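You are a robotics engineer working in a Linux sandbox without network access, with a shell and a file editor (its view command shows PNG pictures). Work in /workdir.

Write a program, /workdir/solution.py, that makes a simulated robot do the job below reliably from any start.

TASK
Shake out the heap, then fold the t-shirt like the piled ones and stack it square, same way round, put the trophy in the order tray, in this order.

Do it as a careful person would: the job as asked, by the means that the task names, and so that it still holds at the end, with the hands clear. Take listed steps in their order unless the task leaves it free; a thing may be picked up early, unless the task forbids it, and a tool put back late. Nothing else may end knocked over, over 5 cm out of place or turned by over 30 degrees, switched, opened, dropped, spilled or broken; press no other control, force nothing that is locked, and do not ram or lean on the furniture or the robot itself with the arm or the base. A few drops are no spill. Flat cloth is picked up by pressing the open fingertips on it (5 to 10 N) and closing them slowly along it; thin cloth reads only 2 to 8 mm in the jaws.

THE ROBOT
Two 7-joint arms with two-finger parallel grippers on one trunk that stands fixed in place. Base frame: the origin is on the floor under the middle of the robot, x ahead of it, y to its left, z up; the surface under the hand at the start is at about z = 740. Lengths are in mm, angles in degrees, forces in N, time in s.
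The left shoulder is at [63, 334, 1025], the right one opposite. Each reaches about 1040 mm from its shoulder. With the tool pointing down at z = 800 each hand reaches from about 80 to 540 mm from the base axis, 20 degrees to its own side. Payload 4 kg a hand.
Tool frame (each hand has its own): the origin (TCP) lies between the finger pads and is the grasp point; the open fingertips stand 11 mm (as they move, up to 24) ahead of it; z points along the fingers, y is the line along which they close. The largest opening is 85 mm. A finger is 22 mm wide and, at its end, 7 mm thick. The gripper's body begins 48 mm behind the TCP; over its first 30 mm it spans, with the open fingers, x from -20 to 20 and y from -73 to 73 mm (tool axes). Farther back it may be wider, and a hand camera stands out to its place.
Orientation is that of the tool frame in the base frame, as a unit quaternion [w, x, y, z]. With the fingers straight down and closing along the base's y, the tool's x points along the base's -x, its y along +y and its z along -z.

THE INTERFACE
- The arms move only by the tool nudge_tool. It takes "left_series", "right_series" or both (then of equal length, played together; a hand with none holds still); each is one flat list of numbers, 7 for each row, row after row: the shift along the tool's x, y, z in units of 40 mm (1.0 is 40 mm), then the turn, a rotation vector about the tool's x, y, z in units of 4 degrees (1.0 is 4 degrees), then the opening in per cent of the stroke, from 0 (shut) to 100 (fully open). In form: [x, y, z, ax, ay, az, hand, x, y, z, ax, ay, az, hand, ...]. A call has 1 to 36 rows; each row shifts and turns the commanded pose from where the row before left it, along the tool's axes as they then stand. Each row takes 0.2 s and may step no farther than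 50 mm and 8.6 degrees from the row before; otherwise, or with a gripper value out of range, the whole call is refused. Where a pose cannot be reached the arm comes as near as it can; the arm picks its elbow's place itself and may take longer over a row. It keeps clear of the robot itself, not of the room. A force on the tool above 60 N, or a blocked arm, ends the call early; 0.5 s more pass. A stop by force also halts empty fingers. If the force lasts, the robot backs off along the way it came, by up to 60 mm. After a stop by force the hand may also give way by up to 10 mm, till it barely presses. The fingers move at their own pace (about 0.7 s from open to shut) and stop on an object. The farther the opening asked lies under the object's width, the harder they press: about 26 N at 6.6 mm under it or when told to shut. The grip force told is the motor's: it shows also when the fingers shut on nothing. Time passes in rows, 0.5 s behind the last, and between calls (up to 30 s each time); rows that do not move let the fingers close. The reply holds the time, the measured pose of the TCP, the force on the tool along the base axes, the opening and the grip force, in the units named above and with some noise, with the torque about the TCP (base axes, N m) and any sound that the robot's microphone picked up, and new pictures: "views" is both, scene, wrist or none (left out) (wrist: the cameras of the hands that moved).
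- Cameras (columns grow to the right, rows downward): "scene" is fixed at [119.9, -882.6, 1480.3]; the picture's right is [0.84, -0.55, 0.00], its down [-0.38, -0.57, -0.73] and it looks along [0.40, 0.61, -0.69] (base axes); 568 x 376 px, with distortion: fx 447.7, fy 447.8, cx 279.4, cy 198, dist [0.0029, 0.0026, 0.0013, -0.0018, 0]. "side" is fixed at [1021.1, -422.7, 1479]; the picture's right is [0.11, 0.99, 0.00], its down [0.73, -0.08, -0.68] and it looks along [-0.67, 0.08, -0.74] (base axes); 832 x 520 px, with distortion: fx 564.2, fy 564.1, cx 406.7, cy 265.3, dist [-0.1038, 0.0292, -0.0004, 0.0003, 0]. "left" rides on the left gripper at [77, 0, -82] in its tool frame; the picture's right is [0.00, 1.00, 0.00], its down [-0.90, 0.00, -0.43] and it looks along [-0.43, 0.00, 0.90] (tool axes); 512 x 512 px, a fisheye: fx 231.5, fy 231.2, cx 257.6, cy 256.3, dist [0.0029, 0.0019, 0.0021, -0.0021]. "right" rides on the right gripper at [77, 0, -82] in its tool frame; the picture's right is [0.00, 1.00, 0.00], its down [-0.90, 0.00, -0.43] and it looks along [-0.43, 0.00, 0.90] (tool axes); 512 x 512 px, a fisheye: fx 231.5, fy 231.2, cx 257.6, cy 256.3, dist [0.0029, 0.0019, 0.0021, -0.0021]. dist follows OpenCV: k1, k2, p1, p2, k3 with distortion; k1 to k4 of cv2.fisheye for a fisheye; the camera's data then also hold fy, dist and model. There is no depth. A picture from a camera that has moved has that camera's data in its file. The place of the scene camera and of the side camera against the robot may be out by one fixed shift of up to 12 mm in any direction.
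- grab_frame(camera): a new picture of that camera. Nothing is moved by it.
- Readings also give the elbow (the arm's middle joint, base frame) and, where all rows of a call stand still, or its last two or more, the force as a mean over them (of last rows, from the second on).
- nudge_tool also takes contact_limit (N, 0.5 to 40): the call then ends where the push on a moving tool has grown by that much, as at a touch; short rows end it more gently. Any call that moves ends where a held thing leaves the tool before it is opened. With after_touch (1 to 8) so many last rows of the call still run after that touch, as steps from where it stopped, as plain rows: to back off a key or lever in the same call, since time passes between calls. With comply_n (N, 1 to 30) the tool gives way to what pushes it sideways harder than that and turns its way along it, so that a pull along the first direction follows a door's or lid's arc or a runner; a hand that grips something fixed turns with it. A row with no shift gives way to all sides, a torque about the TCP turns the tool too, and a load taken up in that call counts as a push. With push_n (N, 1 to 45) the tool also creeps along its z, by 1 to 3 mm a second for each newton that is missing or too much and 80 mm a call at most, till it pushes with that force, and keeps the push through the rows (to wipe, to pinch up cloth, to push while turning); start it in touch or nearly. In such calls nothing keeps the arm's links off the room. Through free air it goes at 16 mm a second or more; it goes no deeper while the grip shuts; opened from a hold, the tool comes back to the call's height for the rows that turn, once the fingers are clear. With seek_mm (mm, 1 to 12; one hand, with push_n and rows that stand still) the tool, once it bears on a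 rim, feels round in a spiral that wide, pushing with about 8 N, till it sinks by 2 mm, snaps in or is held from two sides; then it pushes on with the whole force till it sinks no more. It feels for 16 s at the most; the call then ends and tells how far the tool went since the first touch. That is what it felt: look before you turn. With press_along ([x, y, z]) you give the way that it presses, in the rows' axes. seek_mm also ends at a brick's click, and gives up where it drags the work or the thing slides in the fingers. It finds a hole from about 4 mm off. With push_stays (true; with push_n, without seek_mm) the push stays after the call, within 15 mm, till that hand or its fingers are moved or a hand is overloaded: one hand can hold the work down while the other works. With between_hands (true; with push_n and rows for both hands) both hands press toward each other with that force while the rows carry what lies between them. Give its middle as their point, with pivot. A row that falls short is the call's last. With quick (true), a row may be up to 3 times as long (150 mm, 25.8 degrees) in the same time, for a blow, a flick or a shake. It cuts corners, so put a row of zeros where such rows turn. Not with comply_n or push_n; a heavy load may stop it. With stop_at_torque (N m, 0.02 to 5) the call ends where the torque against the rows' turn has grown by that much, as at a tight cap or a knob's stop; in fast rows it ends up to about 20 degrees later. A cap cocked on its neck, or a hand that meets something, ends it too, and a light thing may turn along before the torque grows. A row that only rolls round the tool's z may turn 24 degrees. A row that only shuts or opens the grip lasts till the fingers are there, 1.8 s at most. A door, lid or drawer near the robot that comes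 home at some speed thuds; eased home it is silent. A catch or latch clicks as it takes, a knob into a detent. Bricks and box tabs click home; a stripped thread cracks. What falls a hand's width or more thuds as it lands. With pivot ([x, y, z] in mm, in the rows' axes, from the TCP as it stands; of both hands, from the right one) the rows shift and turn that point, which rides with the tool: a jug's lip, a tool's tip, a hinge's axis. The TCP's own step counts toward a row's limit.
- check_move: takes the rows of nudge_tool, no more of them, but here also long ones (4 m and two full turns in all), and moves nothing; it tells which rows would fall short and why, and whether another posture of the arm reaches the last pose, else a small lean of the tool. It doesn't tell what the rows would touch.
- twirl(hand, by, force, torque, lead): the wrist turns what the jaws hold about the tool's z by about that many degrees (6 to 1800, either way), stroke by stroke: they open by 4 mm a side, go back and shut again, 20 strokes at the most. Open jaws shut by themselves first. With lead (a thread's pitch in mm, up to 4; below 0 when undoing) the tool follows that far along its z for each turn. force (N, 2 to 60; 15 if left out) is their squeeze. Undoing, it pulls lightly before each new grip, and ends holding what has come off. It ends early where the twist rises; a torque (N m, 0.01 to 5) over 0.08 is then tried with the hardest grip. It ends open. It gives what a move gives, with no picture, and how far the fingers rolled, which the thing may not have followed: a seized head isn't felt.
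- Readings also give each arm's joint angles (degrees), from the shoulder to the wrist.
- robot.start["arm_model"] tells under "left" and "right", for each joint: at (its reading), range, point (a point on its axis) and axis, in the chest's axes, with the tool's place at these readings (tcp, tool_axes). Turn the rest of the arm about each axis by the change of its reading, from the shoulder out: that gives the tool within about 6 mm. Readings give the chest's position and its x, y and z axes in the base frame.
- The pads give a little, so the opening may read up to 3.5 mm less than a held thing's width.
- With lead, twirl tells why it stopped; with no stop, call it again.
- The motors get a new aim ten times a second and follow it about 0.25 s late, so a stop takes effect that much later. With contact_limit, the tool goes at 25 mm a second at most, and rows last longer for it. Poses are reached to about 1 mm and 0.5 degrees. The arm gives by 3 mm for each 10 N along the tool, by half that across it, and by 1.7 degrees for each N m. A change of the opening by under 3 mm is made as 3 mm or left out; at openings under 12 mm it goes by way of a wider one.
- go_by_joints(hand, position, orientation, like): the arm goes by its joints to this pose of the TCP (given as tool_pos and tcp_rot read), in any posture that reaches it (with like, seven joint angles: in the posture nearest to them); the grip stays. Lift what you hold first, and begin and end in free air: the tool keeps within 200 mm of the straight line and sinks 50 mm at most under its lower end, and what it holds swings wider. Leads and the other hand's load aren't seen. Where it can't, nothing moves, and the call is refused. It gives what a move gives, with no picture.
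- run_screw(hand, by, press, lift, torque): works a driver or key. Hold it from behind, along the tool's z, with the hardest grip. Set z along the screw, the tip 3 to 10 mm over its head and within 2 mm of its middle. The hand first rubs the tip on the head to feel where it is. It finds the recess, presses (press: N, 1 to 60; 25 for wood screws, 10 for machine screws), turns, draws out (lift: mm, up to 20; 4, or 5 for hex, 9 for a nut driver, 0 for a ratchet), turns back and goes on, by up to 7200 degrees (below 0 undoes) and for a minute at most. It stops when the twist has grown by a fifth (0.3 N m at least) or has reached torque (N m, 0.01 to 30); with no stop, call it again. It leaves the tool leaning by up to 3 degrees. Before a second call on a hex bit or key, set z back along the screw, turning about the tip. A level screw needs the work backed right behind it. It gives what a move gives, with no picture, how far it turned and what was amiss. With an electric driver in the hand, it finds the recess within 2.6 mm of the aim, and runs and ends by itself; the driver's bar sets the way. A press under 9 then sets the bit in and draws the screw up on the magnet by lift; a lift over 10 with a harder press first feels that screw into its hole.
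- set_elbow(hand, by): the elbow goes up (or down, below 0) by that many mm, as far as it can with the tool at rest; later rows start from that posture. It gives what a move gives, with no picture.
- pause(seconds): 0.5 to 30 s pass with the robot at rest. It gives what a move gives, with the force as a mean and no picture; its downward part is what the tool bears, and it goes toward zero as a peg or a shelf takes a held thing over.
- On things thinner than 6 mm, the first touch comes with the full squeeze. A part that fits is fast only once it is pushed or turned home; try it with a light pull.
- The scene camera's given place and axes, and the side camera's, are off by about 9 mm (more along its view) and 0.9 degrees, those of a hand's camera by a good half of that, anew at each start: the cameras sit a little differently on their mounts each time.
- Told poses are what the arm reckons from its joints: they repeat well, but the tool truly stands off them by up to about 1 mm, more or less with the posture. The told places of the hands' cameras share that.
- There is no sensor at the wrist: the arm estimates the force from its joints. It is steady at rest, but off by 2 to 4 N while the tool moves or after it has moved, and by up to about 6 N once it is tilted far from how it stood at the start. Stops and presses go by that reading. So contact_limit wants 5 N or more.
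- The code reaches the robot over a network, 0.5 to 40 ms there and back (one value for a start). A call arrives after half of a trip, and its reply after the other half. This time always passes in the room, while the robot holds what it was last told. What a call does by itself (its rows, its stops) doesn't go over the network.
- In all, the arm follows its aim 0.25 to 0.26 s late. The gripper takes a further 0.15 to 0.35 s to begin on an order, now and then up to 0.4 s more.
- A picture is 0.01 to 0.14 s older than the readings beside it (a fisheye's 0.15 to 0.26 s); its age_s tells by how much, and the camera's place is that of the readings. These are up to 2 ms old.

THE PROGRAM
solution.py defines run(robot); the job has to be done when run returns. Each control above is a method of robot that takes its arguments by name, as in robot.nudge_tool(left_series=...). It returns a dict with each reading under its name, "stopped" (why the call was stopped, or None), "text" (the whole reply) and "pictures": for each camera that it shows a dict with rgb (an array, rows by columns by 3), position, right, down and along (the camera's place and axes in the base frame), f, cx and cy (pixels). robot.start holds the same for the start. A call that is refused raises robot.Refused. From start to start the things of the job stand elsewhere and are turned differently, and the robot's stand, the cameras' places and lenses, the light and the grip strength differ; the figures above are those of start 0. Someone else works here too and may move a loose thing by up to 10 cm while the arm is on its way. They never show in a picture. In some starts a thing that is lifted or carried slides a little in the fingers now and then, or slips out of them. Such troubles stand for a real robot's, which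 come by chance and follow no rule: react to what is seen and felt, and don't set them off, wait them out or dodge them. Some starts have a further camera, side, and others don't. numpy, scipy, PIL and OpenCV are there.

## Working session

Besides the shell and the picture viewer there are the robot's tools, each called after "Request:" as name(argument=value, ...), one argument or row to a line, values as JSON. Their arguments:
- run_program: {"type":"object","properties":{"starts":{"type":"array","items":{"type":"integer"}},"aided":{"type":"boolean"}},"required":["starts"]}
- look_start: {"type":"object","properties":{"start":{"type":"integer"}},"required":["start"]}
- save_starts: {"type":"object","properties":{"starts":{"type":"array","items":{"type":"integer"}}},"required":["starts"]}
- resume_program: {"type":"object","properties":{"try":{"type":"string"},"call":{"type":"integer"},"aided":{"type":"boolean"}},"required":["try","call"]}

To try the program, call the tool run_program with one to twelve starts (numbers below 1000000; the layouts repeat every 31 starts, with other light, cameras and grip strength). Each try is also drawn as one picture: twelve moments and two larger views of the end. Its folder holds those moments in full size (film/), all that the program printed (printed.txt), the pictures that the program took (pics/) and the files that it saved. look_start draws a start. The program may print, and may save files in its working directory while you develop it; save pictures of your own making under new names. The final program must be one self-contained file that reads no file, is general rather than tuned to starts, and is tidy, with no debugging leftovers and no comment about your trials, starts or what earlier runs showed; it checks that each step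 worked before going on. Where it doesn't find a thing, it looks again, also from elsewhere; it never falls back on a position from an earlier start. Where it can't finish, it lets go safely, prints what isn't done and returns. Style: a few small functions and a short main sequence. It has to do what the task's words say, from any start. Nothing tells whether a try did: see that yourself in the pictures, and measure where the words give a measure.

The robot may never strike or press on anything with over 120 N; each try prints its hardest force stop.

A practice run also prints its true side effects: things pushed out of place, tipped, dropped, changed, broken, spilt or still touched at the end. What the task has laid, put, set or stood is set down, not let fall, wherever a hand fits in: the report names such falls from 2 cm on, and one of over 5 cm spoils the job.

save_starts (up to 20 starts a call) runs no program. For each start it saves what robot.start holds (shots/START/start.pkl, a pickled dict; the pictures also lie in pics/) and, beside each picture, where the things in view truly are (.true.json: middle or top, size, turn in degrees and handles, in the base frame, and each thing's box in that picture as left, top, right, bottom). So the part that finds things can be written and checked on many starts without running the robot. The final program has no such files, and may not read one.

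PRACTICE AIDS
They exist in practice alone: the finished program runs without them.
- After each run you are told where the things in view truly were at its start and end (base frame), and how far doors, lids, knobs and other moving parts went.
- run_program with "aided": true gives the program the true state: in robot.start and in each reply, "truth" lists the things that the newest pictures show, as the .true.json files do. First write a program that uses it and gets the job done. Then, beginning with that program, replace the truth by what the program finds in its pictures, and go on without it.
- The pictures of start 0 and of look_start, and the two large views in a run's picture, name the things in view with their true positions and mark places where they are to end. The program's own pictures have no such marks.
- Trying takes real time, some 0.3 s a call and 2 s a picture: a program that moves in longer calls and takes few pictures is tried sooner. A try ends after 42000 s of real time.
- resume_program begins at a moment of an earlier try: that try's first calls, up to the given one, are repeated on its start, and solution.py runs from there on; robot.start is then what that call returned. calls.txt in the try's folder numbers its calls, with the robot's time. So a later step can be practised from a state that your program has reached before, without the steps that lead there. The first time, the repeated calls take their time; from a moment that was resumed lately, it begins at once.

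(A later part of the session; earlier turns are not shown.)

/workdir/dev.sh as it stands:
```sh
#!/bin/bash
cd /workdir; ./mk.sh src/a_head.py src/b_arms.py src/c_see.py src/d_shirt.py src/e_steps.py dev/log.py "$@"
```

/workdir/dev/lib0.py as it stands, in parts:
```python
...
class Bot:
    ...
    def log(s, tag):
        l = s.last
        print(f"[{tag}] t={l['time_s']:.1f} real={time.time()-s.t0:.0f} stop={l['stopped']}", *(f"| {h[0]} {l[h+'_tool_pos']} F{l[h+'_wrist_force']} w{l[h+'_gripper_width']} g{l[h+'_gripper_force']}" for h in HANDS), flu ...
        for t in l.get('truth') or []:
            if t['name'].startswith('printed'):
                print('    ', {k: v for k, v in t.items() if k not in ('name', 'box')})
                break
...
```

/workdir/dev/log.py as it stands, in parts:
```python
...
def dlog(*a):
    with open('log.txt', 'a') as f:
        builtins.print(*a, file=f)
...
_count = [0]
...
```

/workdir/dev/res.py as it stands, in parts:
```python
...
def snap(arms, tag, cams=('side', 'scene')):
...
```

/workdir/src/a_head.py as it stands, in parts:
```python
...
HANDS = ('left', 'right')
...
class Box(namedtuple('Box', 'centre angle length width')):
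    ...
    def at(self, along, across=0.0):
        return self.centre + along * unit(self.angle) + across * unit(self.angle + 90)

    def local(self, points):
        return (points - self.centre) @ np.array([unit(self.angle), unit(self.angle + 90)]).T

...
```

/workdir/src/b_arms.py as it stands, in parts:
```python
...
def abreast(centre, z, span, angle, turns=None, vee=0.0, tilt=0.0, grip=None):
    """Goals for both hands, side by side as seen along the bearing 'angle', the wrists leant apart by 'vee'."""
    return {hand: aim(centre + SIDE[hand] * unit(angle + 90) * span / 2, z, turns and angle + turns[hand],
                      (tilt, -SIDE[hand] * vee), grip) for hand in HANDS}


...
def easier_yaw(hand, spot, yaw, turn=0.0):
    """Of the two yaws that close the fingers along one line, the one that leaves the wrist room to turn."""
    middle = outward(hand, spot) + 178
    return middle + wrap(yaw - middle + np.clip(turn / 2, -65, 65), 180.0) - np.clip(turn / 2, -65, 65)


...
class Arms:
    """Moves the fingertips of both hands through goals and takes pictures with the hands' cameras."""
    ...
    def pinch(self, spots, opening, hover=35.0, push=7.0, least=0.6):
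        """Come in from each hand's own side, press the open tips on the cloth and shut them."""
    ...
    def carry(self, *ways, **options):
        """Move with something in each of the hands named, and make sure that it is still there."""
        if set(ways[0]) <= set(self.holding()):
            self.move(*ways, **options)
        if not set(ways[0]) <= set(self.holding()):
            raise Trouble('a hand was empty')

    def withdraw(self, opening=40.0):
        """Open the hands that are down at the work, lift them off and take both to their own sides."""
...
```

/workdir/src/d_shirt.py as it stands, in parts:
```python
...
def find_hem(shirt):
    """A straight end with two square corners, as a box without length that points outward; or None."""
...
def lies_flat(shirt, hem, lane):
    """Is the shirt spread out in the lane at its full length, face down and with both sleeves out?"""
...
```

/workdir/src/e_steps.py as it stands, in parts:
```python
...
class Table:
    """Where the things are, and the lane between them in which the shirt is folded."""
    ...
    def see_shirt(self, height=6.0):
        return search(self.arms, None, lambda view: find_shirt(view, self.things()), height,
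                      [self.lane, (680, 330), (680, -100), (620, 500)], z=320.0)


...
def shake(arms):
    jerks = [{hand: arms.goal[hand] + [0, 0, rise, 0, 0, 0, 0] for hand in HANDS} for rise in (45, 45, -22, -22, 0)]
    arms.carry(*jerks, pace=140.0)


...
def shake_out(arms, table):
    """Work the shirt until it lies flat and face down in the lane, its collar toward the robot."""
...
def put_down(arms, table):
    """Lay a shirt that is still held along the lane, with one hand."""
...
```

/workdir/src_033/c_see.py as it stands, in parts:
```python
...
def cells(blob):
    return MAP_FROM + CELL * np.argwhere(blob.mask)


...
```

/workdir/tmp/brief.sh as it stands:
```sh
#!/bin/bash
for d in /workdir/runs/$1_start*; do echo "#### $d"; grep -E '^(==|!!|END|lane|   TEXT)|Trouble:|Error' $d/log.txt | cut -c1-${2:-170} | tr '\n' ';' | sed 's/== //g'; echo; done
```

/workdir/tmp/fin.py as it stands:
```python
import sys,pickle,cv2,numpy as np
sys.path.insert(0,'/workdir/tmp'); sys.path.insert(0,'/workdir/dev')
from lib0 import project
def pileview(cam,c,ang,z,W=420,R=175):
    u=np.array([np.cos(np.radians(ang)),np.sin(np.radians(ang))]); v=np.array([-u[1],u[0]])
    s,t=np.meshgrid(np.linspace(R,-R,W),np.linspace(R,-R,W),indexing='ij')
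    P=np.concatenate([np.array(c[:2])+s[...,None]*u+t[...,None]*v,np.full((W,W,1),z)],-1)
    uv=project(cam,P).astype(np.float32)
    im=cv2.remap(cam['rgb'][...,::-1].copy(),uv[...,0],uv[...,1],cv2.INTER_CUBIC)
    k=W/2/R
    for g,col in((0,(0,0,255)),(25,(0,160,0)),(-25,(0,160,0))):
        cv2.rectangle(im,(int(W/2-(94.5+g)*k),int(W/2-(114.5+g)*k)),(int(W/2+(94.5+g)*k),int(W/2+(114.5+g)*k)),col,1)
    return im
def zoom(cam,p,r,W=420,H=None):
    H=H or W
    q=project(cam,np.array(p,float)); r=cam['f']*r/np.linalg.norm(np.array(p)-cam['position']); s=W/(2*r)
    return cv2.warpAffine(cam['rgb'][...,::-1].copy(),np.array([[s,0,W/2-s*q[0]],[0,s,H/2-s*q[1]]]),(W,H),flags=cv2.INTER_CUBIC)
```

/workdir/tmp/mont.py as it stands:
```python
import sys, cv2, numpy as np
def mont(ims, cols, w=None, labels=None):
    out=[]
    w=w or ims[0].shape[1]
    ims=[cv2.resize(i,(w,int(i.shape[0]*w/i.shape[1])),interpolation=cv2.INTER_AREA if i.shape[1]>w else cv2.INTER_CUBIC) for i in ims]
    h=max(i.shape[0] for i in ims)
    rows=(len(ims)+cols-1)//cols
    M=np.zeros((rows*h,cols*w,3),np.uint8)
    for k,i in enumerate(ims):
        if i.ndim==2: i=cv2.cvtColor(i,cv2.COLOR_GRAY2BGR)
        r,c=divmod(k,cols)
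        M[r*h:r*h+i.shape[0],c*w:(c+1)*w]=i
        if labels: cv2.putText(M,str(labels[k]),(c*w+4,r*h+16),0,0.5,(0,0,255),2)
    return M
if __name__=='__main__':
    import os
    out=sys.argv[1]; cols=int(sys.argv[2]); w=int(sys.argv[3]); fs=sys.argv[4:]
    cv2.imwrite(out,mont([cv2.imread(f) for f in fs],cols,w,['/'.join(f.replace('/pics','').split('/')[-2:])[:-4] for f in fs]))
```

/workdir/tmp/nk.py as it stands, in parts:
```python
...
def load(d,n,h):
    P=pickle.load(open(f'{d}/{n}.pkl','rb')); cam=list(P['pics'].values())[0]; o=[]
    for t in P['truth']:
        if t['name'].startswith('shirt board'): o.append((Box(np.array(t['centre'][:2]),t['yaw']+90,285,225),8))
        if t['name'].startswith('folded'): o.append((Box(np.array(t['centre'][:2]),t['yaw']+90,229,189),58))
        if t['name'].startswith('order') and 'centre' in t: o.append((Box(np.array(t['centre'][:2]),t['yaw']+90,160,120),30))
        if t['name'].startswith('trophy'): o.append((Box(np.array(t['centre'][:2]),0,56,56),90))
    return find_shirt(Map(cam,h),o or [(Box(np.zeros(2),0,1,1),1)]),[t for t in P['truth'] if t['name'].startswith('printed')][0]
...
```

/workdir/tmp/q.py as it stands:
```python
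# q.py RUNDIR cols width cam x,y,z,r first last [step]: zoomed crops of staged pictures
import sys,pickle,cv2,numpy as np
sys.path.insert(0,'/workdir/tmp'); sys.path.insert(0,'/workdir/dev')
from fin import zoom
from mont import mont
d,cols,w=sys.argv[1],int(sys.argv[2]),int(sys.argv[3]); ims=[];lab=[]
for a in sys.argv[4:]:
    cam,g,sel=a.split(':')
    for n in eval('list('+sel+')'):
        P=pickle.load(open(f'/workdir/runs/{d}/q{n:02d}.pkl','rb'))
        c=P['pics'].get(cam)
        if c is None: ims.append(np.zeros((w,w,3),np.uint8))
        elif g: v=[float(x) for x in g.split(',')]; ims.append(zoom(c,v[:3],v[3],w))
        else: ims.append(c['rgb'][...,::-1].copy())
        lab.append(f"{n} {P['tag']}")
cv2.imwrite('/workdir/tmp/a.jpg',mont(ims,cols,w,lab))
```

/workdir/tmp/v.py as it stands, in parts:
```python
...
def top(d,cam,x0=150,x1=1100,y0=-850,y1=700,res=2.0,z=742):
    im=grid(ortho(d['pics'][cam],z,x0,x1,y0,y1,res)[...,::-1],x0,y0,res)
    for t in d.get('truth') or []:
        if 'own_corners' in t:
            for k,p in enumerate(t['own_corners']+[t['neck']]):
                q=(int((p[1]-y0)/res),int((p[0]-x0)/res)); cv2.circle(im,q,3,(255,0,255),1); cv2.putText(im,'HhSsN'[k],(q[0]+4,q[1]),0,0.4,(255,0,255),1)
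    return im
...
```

View /workdir/tmp/a.jpg

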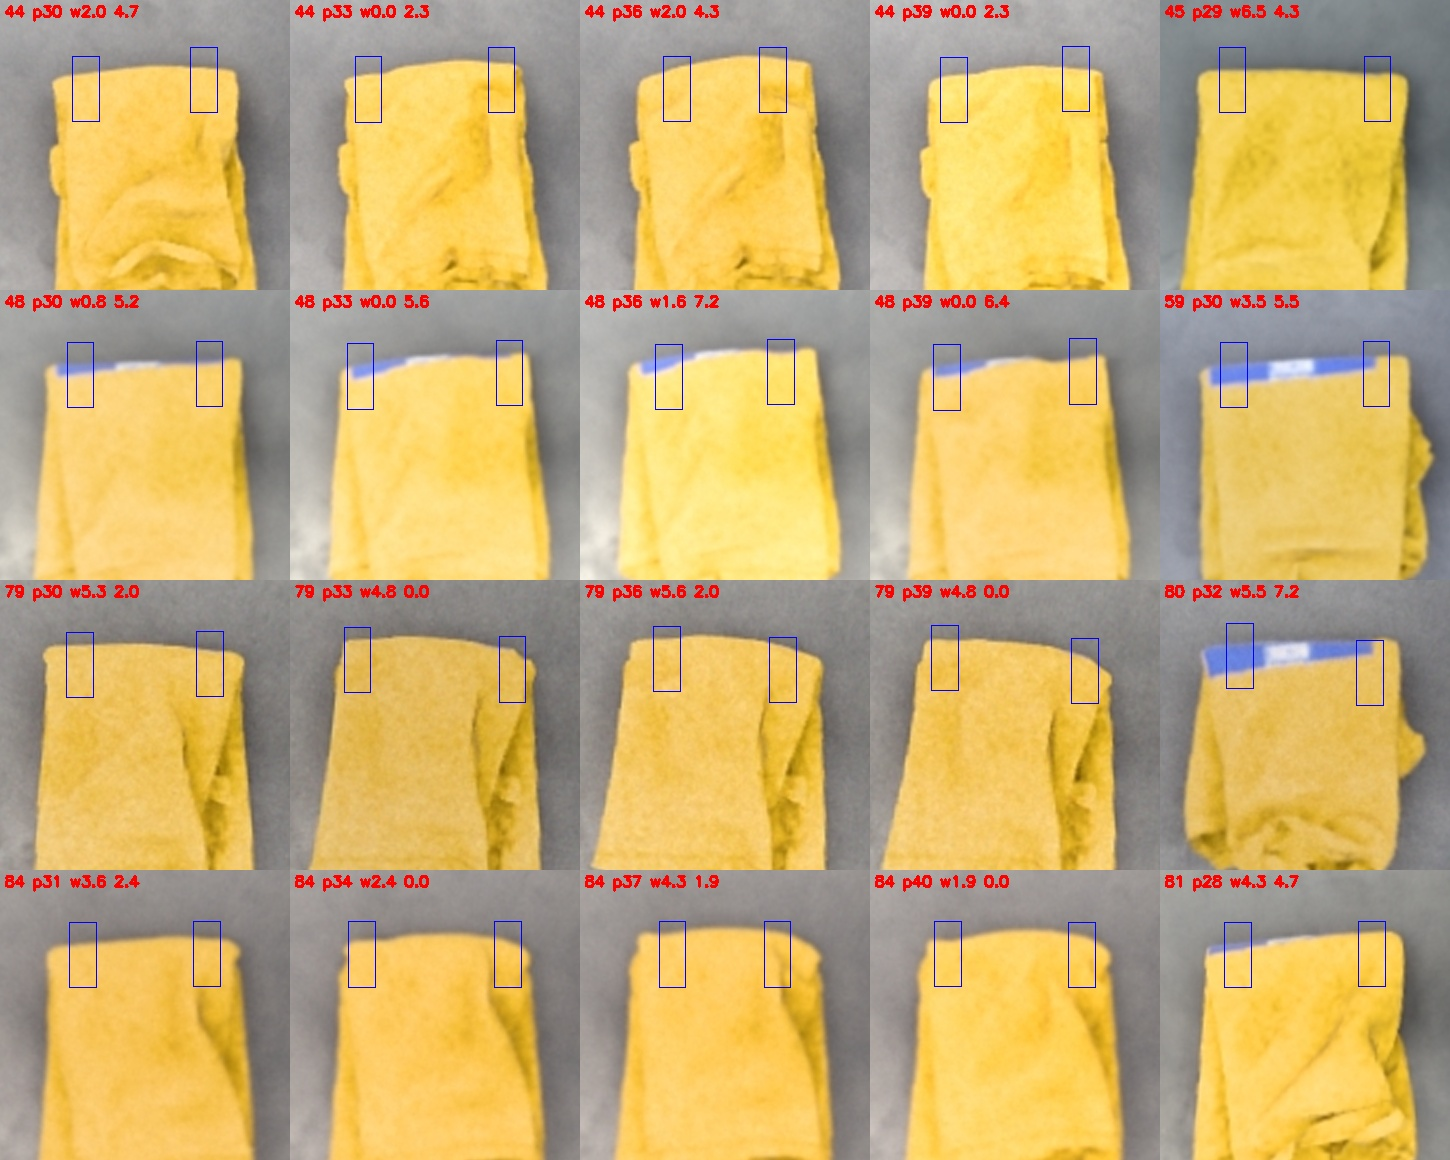

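```bash
cd /workdir/tmp; python3 hold.py 034 57 59 80 82; cp a.jpg b.jpg; python3 g.py 034 6 250 fold_across,stack,pile 45 49 57 59 80 81 82 83; python3 -c "
import cv2,numpy as np
cv2.imwrite('a.jpg',np.vstack([cv2.imread('b.jpg'),cv2.imread('a.jpg')]))"
```

```text
(no output)
```

View /workdir/tmp/a.jpg

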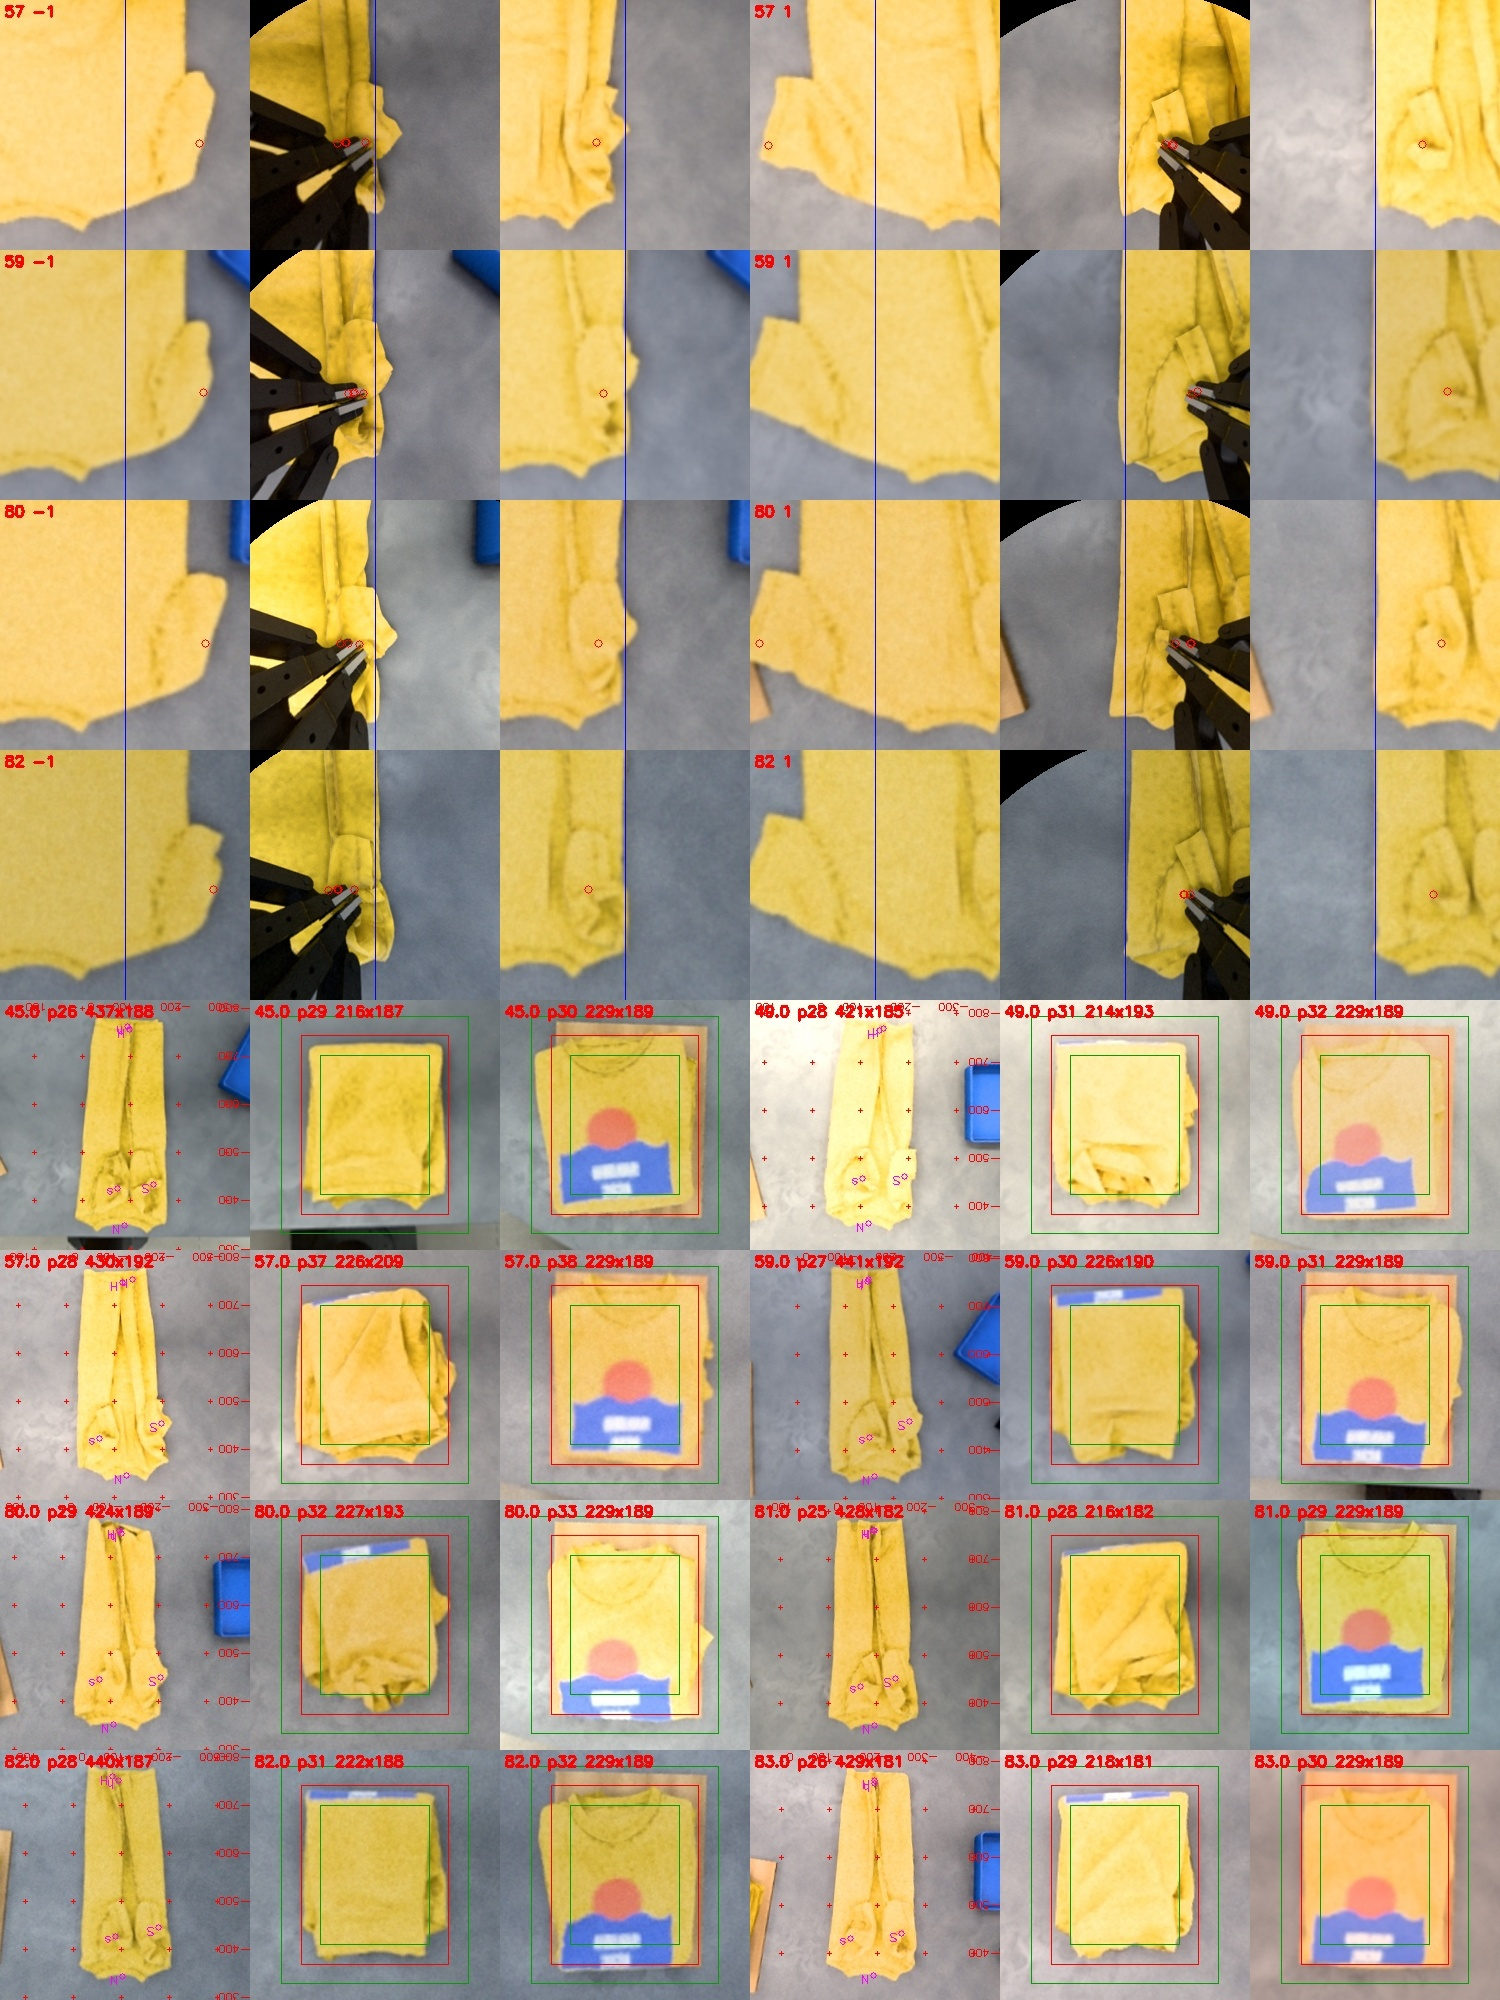

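```bash
cd /workdir; cat > dev/x2.py <<'E'


# ======== lay variants
LAYS = {  # x, y, z, angle
 'base': ((22, 0, 430, 0), (37, 0, 380, 0), (172, 0, 200, 0), (312, 0, 70, 0), (412, 0, 12, 0)),
 'dragx': ((-20, 0, 430, 0), (-20, 0, 330, 0), (60, 0, 290, 0), (230, 0, 200, 0), (340, 0, 70, 0), (416, 0, 12, 0)),
 'toleft': ((22, -70, 430, 0), (37, -70, 380, 0), (75, -40, 320, 0), (172, 30, 200, 0), (312, 10, 70, 0), (412, 0, 12, 0)),
 'toright': ((22, 60, 430, 0), (37, 60, 380, 0), (75, 35, 320, 0), (172, -25, 200, 0), (312, -8, 70, 0), (412, 0, 12, 0)),
 'yaw+': ((22, 0, 430, 25), (37, 0, 380, 25), (172, 0, 200, -8), (312, 0, 70, 0), (412, 0, 12, 0)),
 'yaw-': ((22, 0, 430, -25), (37, 0, 380, -25), (172, 0, 200, 8), (312, 0, 70, 0), (412, 0, 12, 0)),
 'dip': ((22, 0, 430, 0), (37, 0, 380, 0), (130, 0, 250, 0), (100, 0, 345, 0), (190, 0, 200, 0), (312, 0, 70, 0), (412, 0, 12, 0)),
 'slant': ((-10, 0, 430, 0), (60, 0, 390, 0), (190, 0, 310, 0), (270, 0, 200, 0), (360, 0, 70, 0), (416, 0, 12, 0)),
}
def relay(arms, table, hem, name, look):
    angle = hem.angle; span = hem.width - 40
    spots = abreast(hem.at(-12), 6, span, angle)
    turns = {hand: easier_yaw(hand, spots[hand], angle + 90, -angle) - angle for hand in HANDS}
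    arms.pinch(abreast(hem.at(-12), 6, span, angle, turns), 40)
    arms.carry(abreast(hem.at(-50), 130, span, 0.75 * angle, turns, vee=15),
               abreast(table.lane - [50, 0], 440, span, 0.3 * angle, turns, vee=10),
               abreast(table.lane - [50, 0], 460, span, 0.0, turns))
    shake(arms)
    ways = [abreast(np.array([table.collar_x + x, table.lane[1] + y]), z, span, a, turns) for x, y, z, a in LAYS[name]]
    if look:
        arms.carry(ways[0]); snap(arms, 'hang')
        arms.carry(ways[1], abreast(np.array([table.collar_x + 75, table.lane[1]]), 330, span, 0.0)); snap(arms, 'touch')
        ways = ways[2:]
    arms.carry(*ways)
    arms.withdraw()
def _run(robot):
    arms = Arms(robot); table = Table(arms); shake_out(arms, table)
    names = list(LAYS); k0 = int(table.tray.centre[1] * 10)
    name = 'first'
    for k in range(9):
        shirt = table.see_shirt(); hem = find_hem(shirt)
        if not hem: dlog('RES', name, 'nohem'); shake_out(arms, table); name = 'first'; continue
        al, ac = hem.local(cells(shirt)).T
        dlog('RES', name, f'p{_count[0]:02d}', f'L {ac.max():.0f} R {-ac.min():.0f} len {-al.min():.0f}', lies_flat(shirt, hem, table.lane))
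        if k == 8: break
        name = names[(k0 + k) % 8]
        try: relay(arms, table, hem, name, name == 'base')
        except Trouble as t: dlog('RES', name, t); put_down(arms, table); arms.withdraw()
E
./dev.sh dev/res.py dev/x2.py
```

```text
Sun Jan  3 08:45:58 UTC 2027
```

Request:
run_program(
  starts=[45,49,59,81,82,83],
  aided=true,
)

```text
start 45: the program ran to its end; ended at 581 s after 211 calls; force stops 0; side effects: none; picture: runs/035_start45/film.png
truly, at the start (base frame, mm): printed yellow t-shirt middle [557.0, -49.0, 772.0], its own corners (two of the hem, then the upper outer ends) [[636.0, -45.0, 741.0], [564.0, -54.0, 741.0], [508.0, 49.0, 741.0], [612.0, -126.0, 741.0]], the middle of its top edge [473.0, -27.0, 745.0], 20% lying open; trophy middle [418.0, -440.0, 785.0], turned 142.0 degrees; order tray top [679.0, -368.0, 744.0], turned -118.0 degrees; order tray middle [679.0, -368.0, 755.0], turned -118.0 degrees; folded yellow t-shirt middle [521.0, 317.0, 777.0], turned -61.0 degrees; folded yellow t-shirt middle [533.0, 311.0, 756.0], turned -63.0 degrees; shirt board middle [529.0, 317.0, 743.0], turned -62.0 degrees
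truly, at the end (base frame, mm): printed yellow t-shirt middle [575.0, -100.0, 745.0], its own corners (two of the hem, then the upper outer ends) [[771.0, 69.0, 744.0], [771.0, -244.0, 752.0], [504.0, -286.0, 747.0], [499.0, 67.0, 741.0]], the middle of its top edge [379.0, -106.0, 742.0], 89% lying open; trophy middle [418.0, -440.0, 785.0], turned 142.0 degrees; order tray top [679.0, -368.0, 744.0], turned -118.0 degrees; folded yellow t-shirt middle [521.0, 317.0, 777.0], turned -61.0 degrees; folded yellow t-shirt middle [533.0, 311.0, 756.0], turned -63.0 degrees; order tray middle [679.0, -368.0, 755.0], turned -118.0 degrees; shirt board middle [529.0, 317.0, 743.0], turned -62.0 degrees

start 49: the program ran to its end; ended at 1438 s after 488 calls; force stops 0; side effects: none; picture: runs/035_start49/film.png
truly, at the start (base frame, mm): printed yellow t-shirt middle [513.0, -31.0, 772.0], its own corners (two of the hem, then the upper outer ends) [[434.0, -35.0, 741.0], [506.0, -26.0, 741.0], [562.0, -129.0, 741.0], [458.0, 46.0, 741.0]], the middle of its top edge [597.0, -53.0, 745.0], 21% lying open; trophy middle [463.0, -437.0, 785.0], turned -3.0 degrees; order tray top [614.0, -374.0, 744.0], turned -89.0 degrees; order tray middle [614.0, -374.0, 755.0], turned -89.0 degrees; folded yellow t-shirt middle [475.0, 236.0, 777.0], turned -74.0 degrees; folded yellow t-shirt middle [488.0, 237.0, 756.0], turned -77.0 degrees; shirt board middle [482.0, 235.0, 743.0], turned -75.0 degrees
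truly, at the end (base frame, mm): printed yellow t-shirt middle [523.0, -163.0, 748.0], its own corners (two of the hem, then the upper outer ends) [[369.0, 49.0, 761.0], [672.0, 39.0, 749.0], [742.0, -260.0, 749.0], [325.0, -248.0, 741.0]], the middle of its top edge [526.0, -267.0, 742.0], 81% lying open; trophy middle [463.0, -437.0, 785.0], turned -3.0 degrees; order tray top [614.0, -374.0, 744.0], turned -89.0 degrees; folded yellow t-shirt middle [475.0, 236.0, 777.0], turned -74.0 degrees; folded yellow t-shirt middle [488.0, 237.0, 756.0], turned -77.0 degrees; order tray middle [614.0, -374.0, 755.0], turned -89.0 degrees; shirt board middle [482.0, 235.0, 743.0], turned -75.0 degrees

start 59: the program ran to its end; ended at 601 s after 208 calls; force stops 0; side effects: none; picture: runs/035_start59/film.png
truly, at the start (base frame, mm): printed yellow t-shirt middle [513.0, -81.0, 772.0], its own corners (two of the hem, then the upper outer ends) [[434.0, -85.0, 741.0], [506.0, -76.0, 741.0], [562.0, -179.0, 741.0], [458.0, -4.0, 741.0]], the middle of its top edge [597.0, -103.0, 745.0], 21% lying open; trophy middle [454.0, -440.0, 785.0], turned -33.0 degrees; order tray top [630.0, -412.0, 744.0], turned -124.0 degrees; order tray middle [630.0, -412.0, 755.0], turned -124.0 degrees; folded yellow t-shirt middle [433.0, 203.0, 777.0], turned -87.0 degrees; folded yellow t-shirt middle [445.0, 197.0, 756.0], turned -90.0 degrees; shirt board middle [440.0, 200.0, 743.0], turned -89.0 degrees
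truly, at the end (base frame, mm): printed yellow t-shirt middle [549.0, -141.0, 744.0], its own corners (two of the hem, then the upper outer ends) [[765.0, 22.0, 742.0], [772.0, -290.0, 750.0], [459.0, -317.0, 746.0], [466.0, 18.0, 741.0]], the middle of its top edge [349.0, -142.0, 742.0], 94% lying open; trophy middle [454.0, -440.0, 785.0], turned -33.0 degrees; order tray top [630.0, -412.0, 744.0], turned -124.0 degrees; folded yellow t-shirt middle [433.0, 203.0, 777.0], turned -87.0 degrees; folded yellow t-shirt middle [445.0, 197.0, 756.0], turned -90.0 degrees; order tray middle [630.0, -412.0, 755.0], turned -124.0 degrees; shirt board middle [440.0, 200.0, 743.0], turned -89.0 degrees

start 81: the program ran to its end; ended at 971 s after 340 calls; force stops 0; side effects: none; picture: runs/035_start81/film.png
truly, at the start (base frame, mm): printed yellow t-shirt middle [513.0, -81.0, 772.0], its own corners (two of the hem, then the upper outer ends) [[434.0, -85.0, 741.0], [506.0, -76.0, 741.0], [562.0, -179.0, 741.0], [458.0, -4.0, 741.0]], the middle of its top edge [597.0, -103.0, 745.0], 21% lying open; trophy middle [364.0, -487.0, 785.0], turned -169.0 degrees; order tray top [584.0, -455.0, 744.0], turned -81.0 degrees; order tray middle [584.0, -455.0, 755.0], turned -81.0 degrees; folded yellow t-shirt middle [516.0, 313.0, 777.0], turned -68.0 degrees; folded yellow t-shirt middle [529.0, 311.0, 756.0], turned -71.0 degrees
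truly, at the end (base frame, mm): printed yellow t-shirt middle [527.0, -63.0, 745.0], its own corners (two of the hem, then the upper outer ends) [[289.0, 32.0, 742.0], [353.0, -229.0, 752.0], [697.0, -207.0, 762.0], [574.0, 50.0, 741.0]], the middle of its top edge [709.0, -19.0, 742.0], 86% lying open; trophy middle [364.0, -487.0, 785.0], turned -169.0 degrees; order tray top [584.0, -455.0, 744.0], turned -81.0 degrees; folded yellow t-shirt middle [516.0, 313.0, 777.0], turned -68.0 degrees; folded yellow t-shirt middle [529.0, 311.0, 756.0], turned -71.0 degrees; order tray middle [584.0, -455.0, 755.0], turned -81.0 degrees; shirt board middle [524.0, 313.0, 743.0], turned -69.0 degrees

start 82: the program ran to its end; ended at 966 s after 331 calls; force stops 0; side effects: none; picture: runs/035_start82/film.png
truly, at the start (base frame, mm): printed yellow t-shirt middle [513.0, -131.0, 772.0], its own corners (two of the hem, then the upper outer ends) [[434.0, -135.0, 741.0], [506.0, -126.0, 741.0], [562.0, -229.0, 741.0], [458.0, -54.0, 741.0]], the middle of its top edge [597.0, -153.0, 745.0], 21% lying open; trophy middle [380.0, -567.0, 785.0], turned 168.0 degrees; order tray top [574.0, -487.0, 744.0], turned -119.0 degrees; order tray middle [574.0, -487.0, 755.0], turned -119.0 degrees; folded yellow t-shirt middle [508.0, 253.0, 777.0], turned -94.0 degrees; folded yellow t-shirt middle [518.0, 240.0, 756.0], turned -97.0 degrees; shirt board middle [515.0, 249.0, 743.0], turned -96.0 degrees
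truly, at the end (base frame, mm): printed yellow t-shirt middle [567.0, -129.0, 745.0], its own corners (two of the hem, then the upper outer ends) [[761.0, 64.0, 742.0], [750.0, -222.0, 745.0], [512.0, -281.0, 746.0], [442.0, 39.0, 742.0]], the middle of its top edge [372.0, -167.0, 742.0], 90% lying open; trophy middle [380.0, -567.0, 785.0], turned 168.0 degrees; order tray top [574.0, -487.0, 744.0], turned -119.0 degrees; folded yellow t-shirt middle [508.0, 253.0, 777.0], turned -94.0 degrees; folded yellow t-shirt middle [518.0, 240.0, 756.0], turned -97.0 degrees; order tray middle [574.0, -487.0, 755.0], turned -119.0 degrees; shirt board middle [515.0, 249.0, 743.0], turned -96.0 degrees

start 83: the program ran to its end; ended at 586 s after 211 calls; force stops 0; side effects: none; picture: runs/035_start83/film.png
truly, at the start (base frame, mm): printed yellow t-shirt middle [463.0, -131.0, 772.0], its own corners (two of the hem, then the upper outer ends) [[384.0, -135.0, 741.0], [456.0, -126.0, 741.0], [512.0, -229.0, 741.0], [408.0, -54.0, 741.0]], the middle of its top edge [547.0, -153.0, 745.0], 21% lying open; trophy middle [400.0, -490.0, 785.0], turned 30.0 degrees; order tray top [573.0, -462.0, 744.0], turned -90.0 degrees; folded yellow t-shirt middle [460.0, 147.0, 777.0], turned -97.0 degrees; folded yellow t-shirt middle [469.0, 131.0, 756.0], turned -100.0 degrees; order tray middle [573.0, -462.0, 755.0], turned -90.0 degrees; shirt board middle [467.0, 142.0, 743.0], turned -99.0 degrees
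truly, at the end (base frame, mm): printed yellow t-shirt middle [572.0, -198.0, 745.0], its own corners (two of the hem, then the upper outer ends) [[757.0, -25.0, 746.0], [762.0, -332.0, 751.0], [482.0, -338.0, 746.0], [472.0, -37.0, 741.0]], the middle of its top edge [378.0, -209.0, 742.0], 87% lying open; trophy middle [400.0, -490.0, 785.0], turned 30.0 degrees; order tray top [573.0, -462.0, 744.0], turned -90.0 degrees; folded yellow t-shirt middle [460.0, 147.0, 777.0], turned -97.0 degrees; folded yellow t-shirt middle [469.0, 131.0, 756.0], turned -100.0 degrees; order tray middle [573.0, -462.0, 755.0], turned -90.0 degrees; shirt board middle [467.0, 142.0, 743.0], turned -99.0 degrees
```

```bash
cd /workdir; for d in runs/035*; do grep -E '^RES|END' $d/log.txt | sed "s/^RES//; s/$/ #${d: -2}/"; done | sort | cut -c1-90; tmp/brief.sh 035 30 | cut -c1-900
```

```text
 base p21 L 216 R 206 len 395 False #45
 base p26 L 192 R 217 len 394 False #59
 base p27 L 204 R 197 len 404 True #83
 dip p21 L 222 R 196 len 441 True #81
 dip p22 L 198 R 211 len 439 True #82
 dip p24 L 198 R 214 len 437 True #59
 dip p25 L 190 R 206 len 416 True #83
 dip p27 L 220 R 203 len 436 True #45
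 dip p34 L 211 R 216 len 440 True #49
 dragx p22 L 211 R 215 len 435 True #45
 dragx p27 L 208 R 210 len 441 True #59
 dragx p28 L 205 R 195 len 406 True #83
 first p19 L 223 R 210 len 439 True #59
 first p19 L 230 R 207 len 440 True #81
 first p20 L 204 R 216 len 446 True #45
 first p20 L 209 R 209 len 431 True #83
 first p20 L 213 R 193 len 436 True #82
 first p29 L 202 R 218 len 440 True #49
 slant nohem #49
 slant nohem #81
 slant nohem #82
 slant p25 L 200 R 224 len 407 True #59
 slant p26 L 190 R 204 len 366 False #83
 slant p28 L 204 R 221 len 407 True #45
 toleft p20 L 210 R 226 len 437 True #59
 toleft p21 L 188 R 231 len 420 True #83
 toleft p23 L 213 R 237 len 438 True #45
 toleft p30 L 200 R 218 len 422 True #49
 toright p21 L 224 R 198 len 441 True #59
 toright p22 L 217 R 218 len 417 True #83
 toright p24 L 226 R 196 len 435 True #45
 toright p31 L 217 R 210 len 440 True #49
 yaw+ p22 L 197 R 209 len 440 True #59
 yaw+ p23 L 199 R 194 len 421 True #83
 yaw+ p25 L 222 R 201 len 433 True #45
 yaw+ p32 L 222 R 209 len 439 True #49
 yaw- p20 L 211 R 186 len 439 True #81
 yaw- p21 L 198 R 201 len 437 True #82
 yaw- p23 L 191 R 207 len 443 True #59
 yaw- p24 L 196 R 208 len 422 True #83
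 yaw- p26 L 213 R 204 len 435 True #45
 yaw- p33 L 202 R 212 len 438 True #49
END EXC Traceback (most recent call last): #49
END EXC Traceback (most recent call last): #81
END EXC Traceback (most recent call last): #82
END OK #45
END OK #59
END OK #83
#### /workdir/runs/035_start45
lane [558. -86.] collar_x 336.;spread 24;hang_by_hem False;END OK;
#### /workdir/runs/035_start49
lane [ 552. -108.] collar_x 33;spread 24;hang_by_hem True;spread 24;spread 24;hang_by_hem False;hang_by_hem False;spread 24;hang_by_hem False;hang_by_hem True;hang_by_hem False;spread 24;spread 24;spread 24;spread 24;spread 24;hang_by_hem False;spread 24;spread 24;spread 24;!! spread Trouble('a hand was ;put_down;spread 24;hang_by_hem False;hang_by_hem True;END EXC Traceback (most recent;<run_path>.Trouble: the shirt ;
#### /workdir/runs/035_start59
lane [ 552. -138.] collar_x 33;spread 24;hang_by_hem True;END OK;
#### /workdir/runs/035_start81
lane [552. -90.] collar_x 330.;spread 24;hang_by_hem True;spread 24;spread 24;spread 24;spread 24;spread 24;spread 24;spread 24;spread 24;spread 24;hang_by_hem False;!! find_shirt Trouble('the shi;!! find_shirt Trouble('the shi;spread 24;spread 24;END EXC Traceback (most recent;<run_path>.Trouble: the shirt ;
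#### /workdir/runs/035_start82
lane [ 552. -103.] collar_x 33;spread 24;hang_by_hem True;!! find_shirt Trouble('the shi;!! find_shirt Trouble('the shi;!! find_shirt Trouble('the shi;spread 24;spread 24;hang_by_hem False;hang_by_hem False;hang_by_hem False;hang_by_hem False;hang_by_hem False;hang_by_hem False;hang_by_hem False;hang_by_hem False;hang_by_hem False;hang_by_hem False;END EXC Traceback (most recent;<run_path>.Trouble: the shirt ;
#### /workdir/runs/035_start83
lane [ 552. -191.] collar_x 33;spread 24;hang_by_hem True;END OK;
```

```bash
cd /workdir; tail -3 runs/035_start49/log.txt | cut -c1-100; grep -hE '^<q' runs/035_start*/log.txt | cut -c1-220; python3 tmp/q.py 035_start45 4 380 "scene:380,-90,930,330:(1,2)" "side:380,-90,930,330:(1,2)"; cp tmp/a.jpg tmp/b.jpg; cat > tmp/seq.py <<'E'
# seq.py RUNDIR first cols W: every picture in which the shirt was sought, from that picture number on
import sys,pickle,cv2,numpy as np
sys.path.insert(0,'/workdir/tmp'); sys.path.insert(0,'/workdir/dev')
from v import top
from mont import mont
cols,w=int(sys.argv[1]),int(sys.argv[2]); ims=[];lab=[]
for a in sys.argv[3:]:
    d,f,*e=a.split(':'); L=open(f'/workdir/runs/{d}/log.txt').read().split('\n'); pic=None
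    for l in L:
        if l.startswith('<p'): pic=l[1:].split()[0]
        if l.startswith(('== spread','== hang','== fold_side -1')) and int(f)<=int(pic[1:])<=int((e or [999])[0]):
            P=pickle.load(open(f'/workdir/runs/{d}/{pic}.pkl','rb'))
            ims.append(top(P,list(P['pics'])[0],230,870,-430,210,640/w,748)[::-1,::-1].copy()); lab.append(f'{d[-2:]} {pic} {l[3:9]}{l[15:17]}')
cv2.imwrite('/workdir/tmp/a.jpg',mont(ims,cols,w,lab))
E
python3 tmp/seq.py 8 215 035_start49:35 035_start81:22 035_start82:23:34
```

```text
<p50 right t=1432.5 real=13098>
<p51 left t=1438.0 real=13104>
<q01 hang> {'top_z': 1188, 'own_corners': [[359, 71, 1170], [359, -238, 1180], [358, -264, 853], [331, 76, 843]], 'neck': [293, -97, 774]}
<q02 touch> {'top_z': 1088, 'own_corners': [[413, 71, 1069], [413, -238, 1079], [418, -268, 747], [379, 78, 744]], 'neck': [402, -101, 745]}
<q01 hang> {'top_z': 1185, 'own_corners': [[353, 21, 1166], [353, -277, 1177], [369, -295, 838], [382, 17, 838]], 'neck': [334, -130, 764]}
<q02 touch> {'top_z': 1086, 'own_corners': [[405, 20, 1067], [406, -278, 1078], [382, -308, 747], [379, 23, 741]], 'neck': [377, -134, 744]}
<q01 hang> {'top_z': 1196, 'own_corners': [[356, -29, 1174], [352, -329, 1176], [368, -341, 878], [378, -45, 846]], 'neck': [342, -224, 791]}
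<q02 touch> {'top_z': 1096, 'own_corners': [[410, -30, 1074], [406, -329, 1076], [437, -361, 782], [418, -34, 743]], 'neck': [351, -221, 742]}
```

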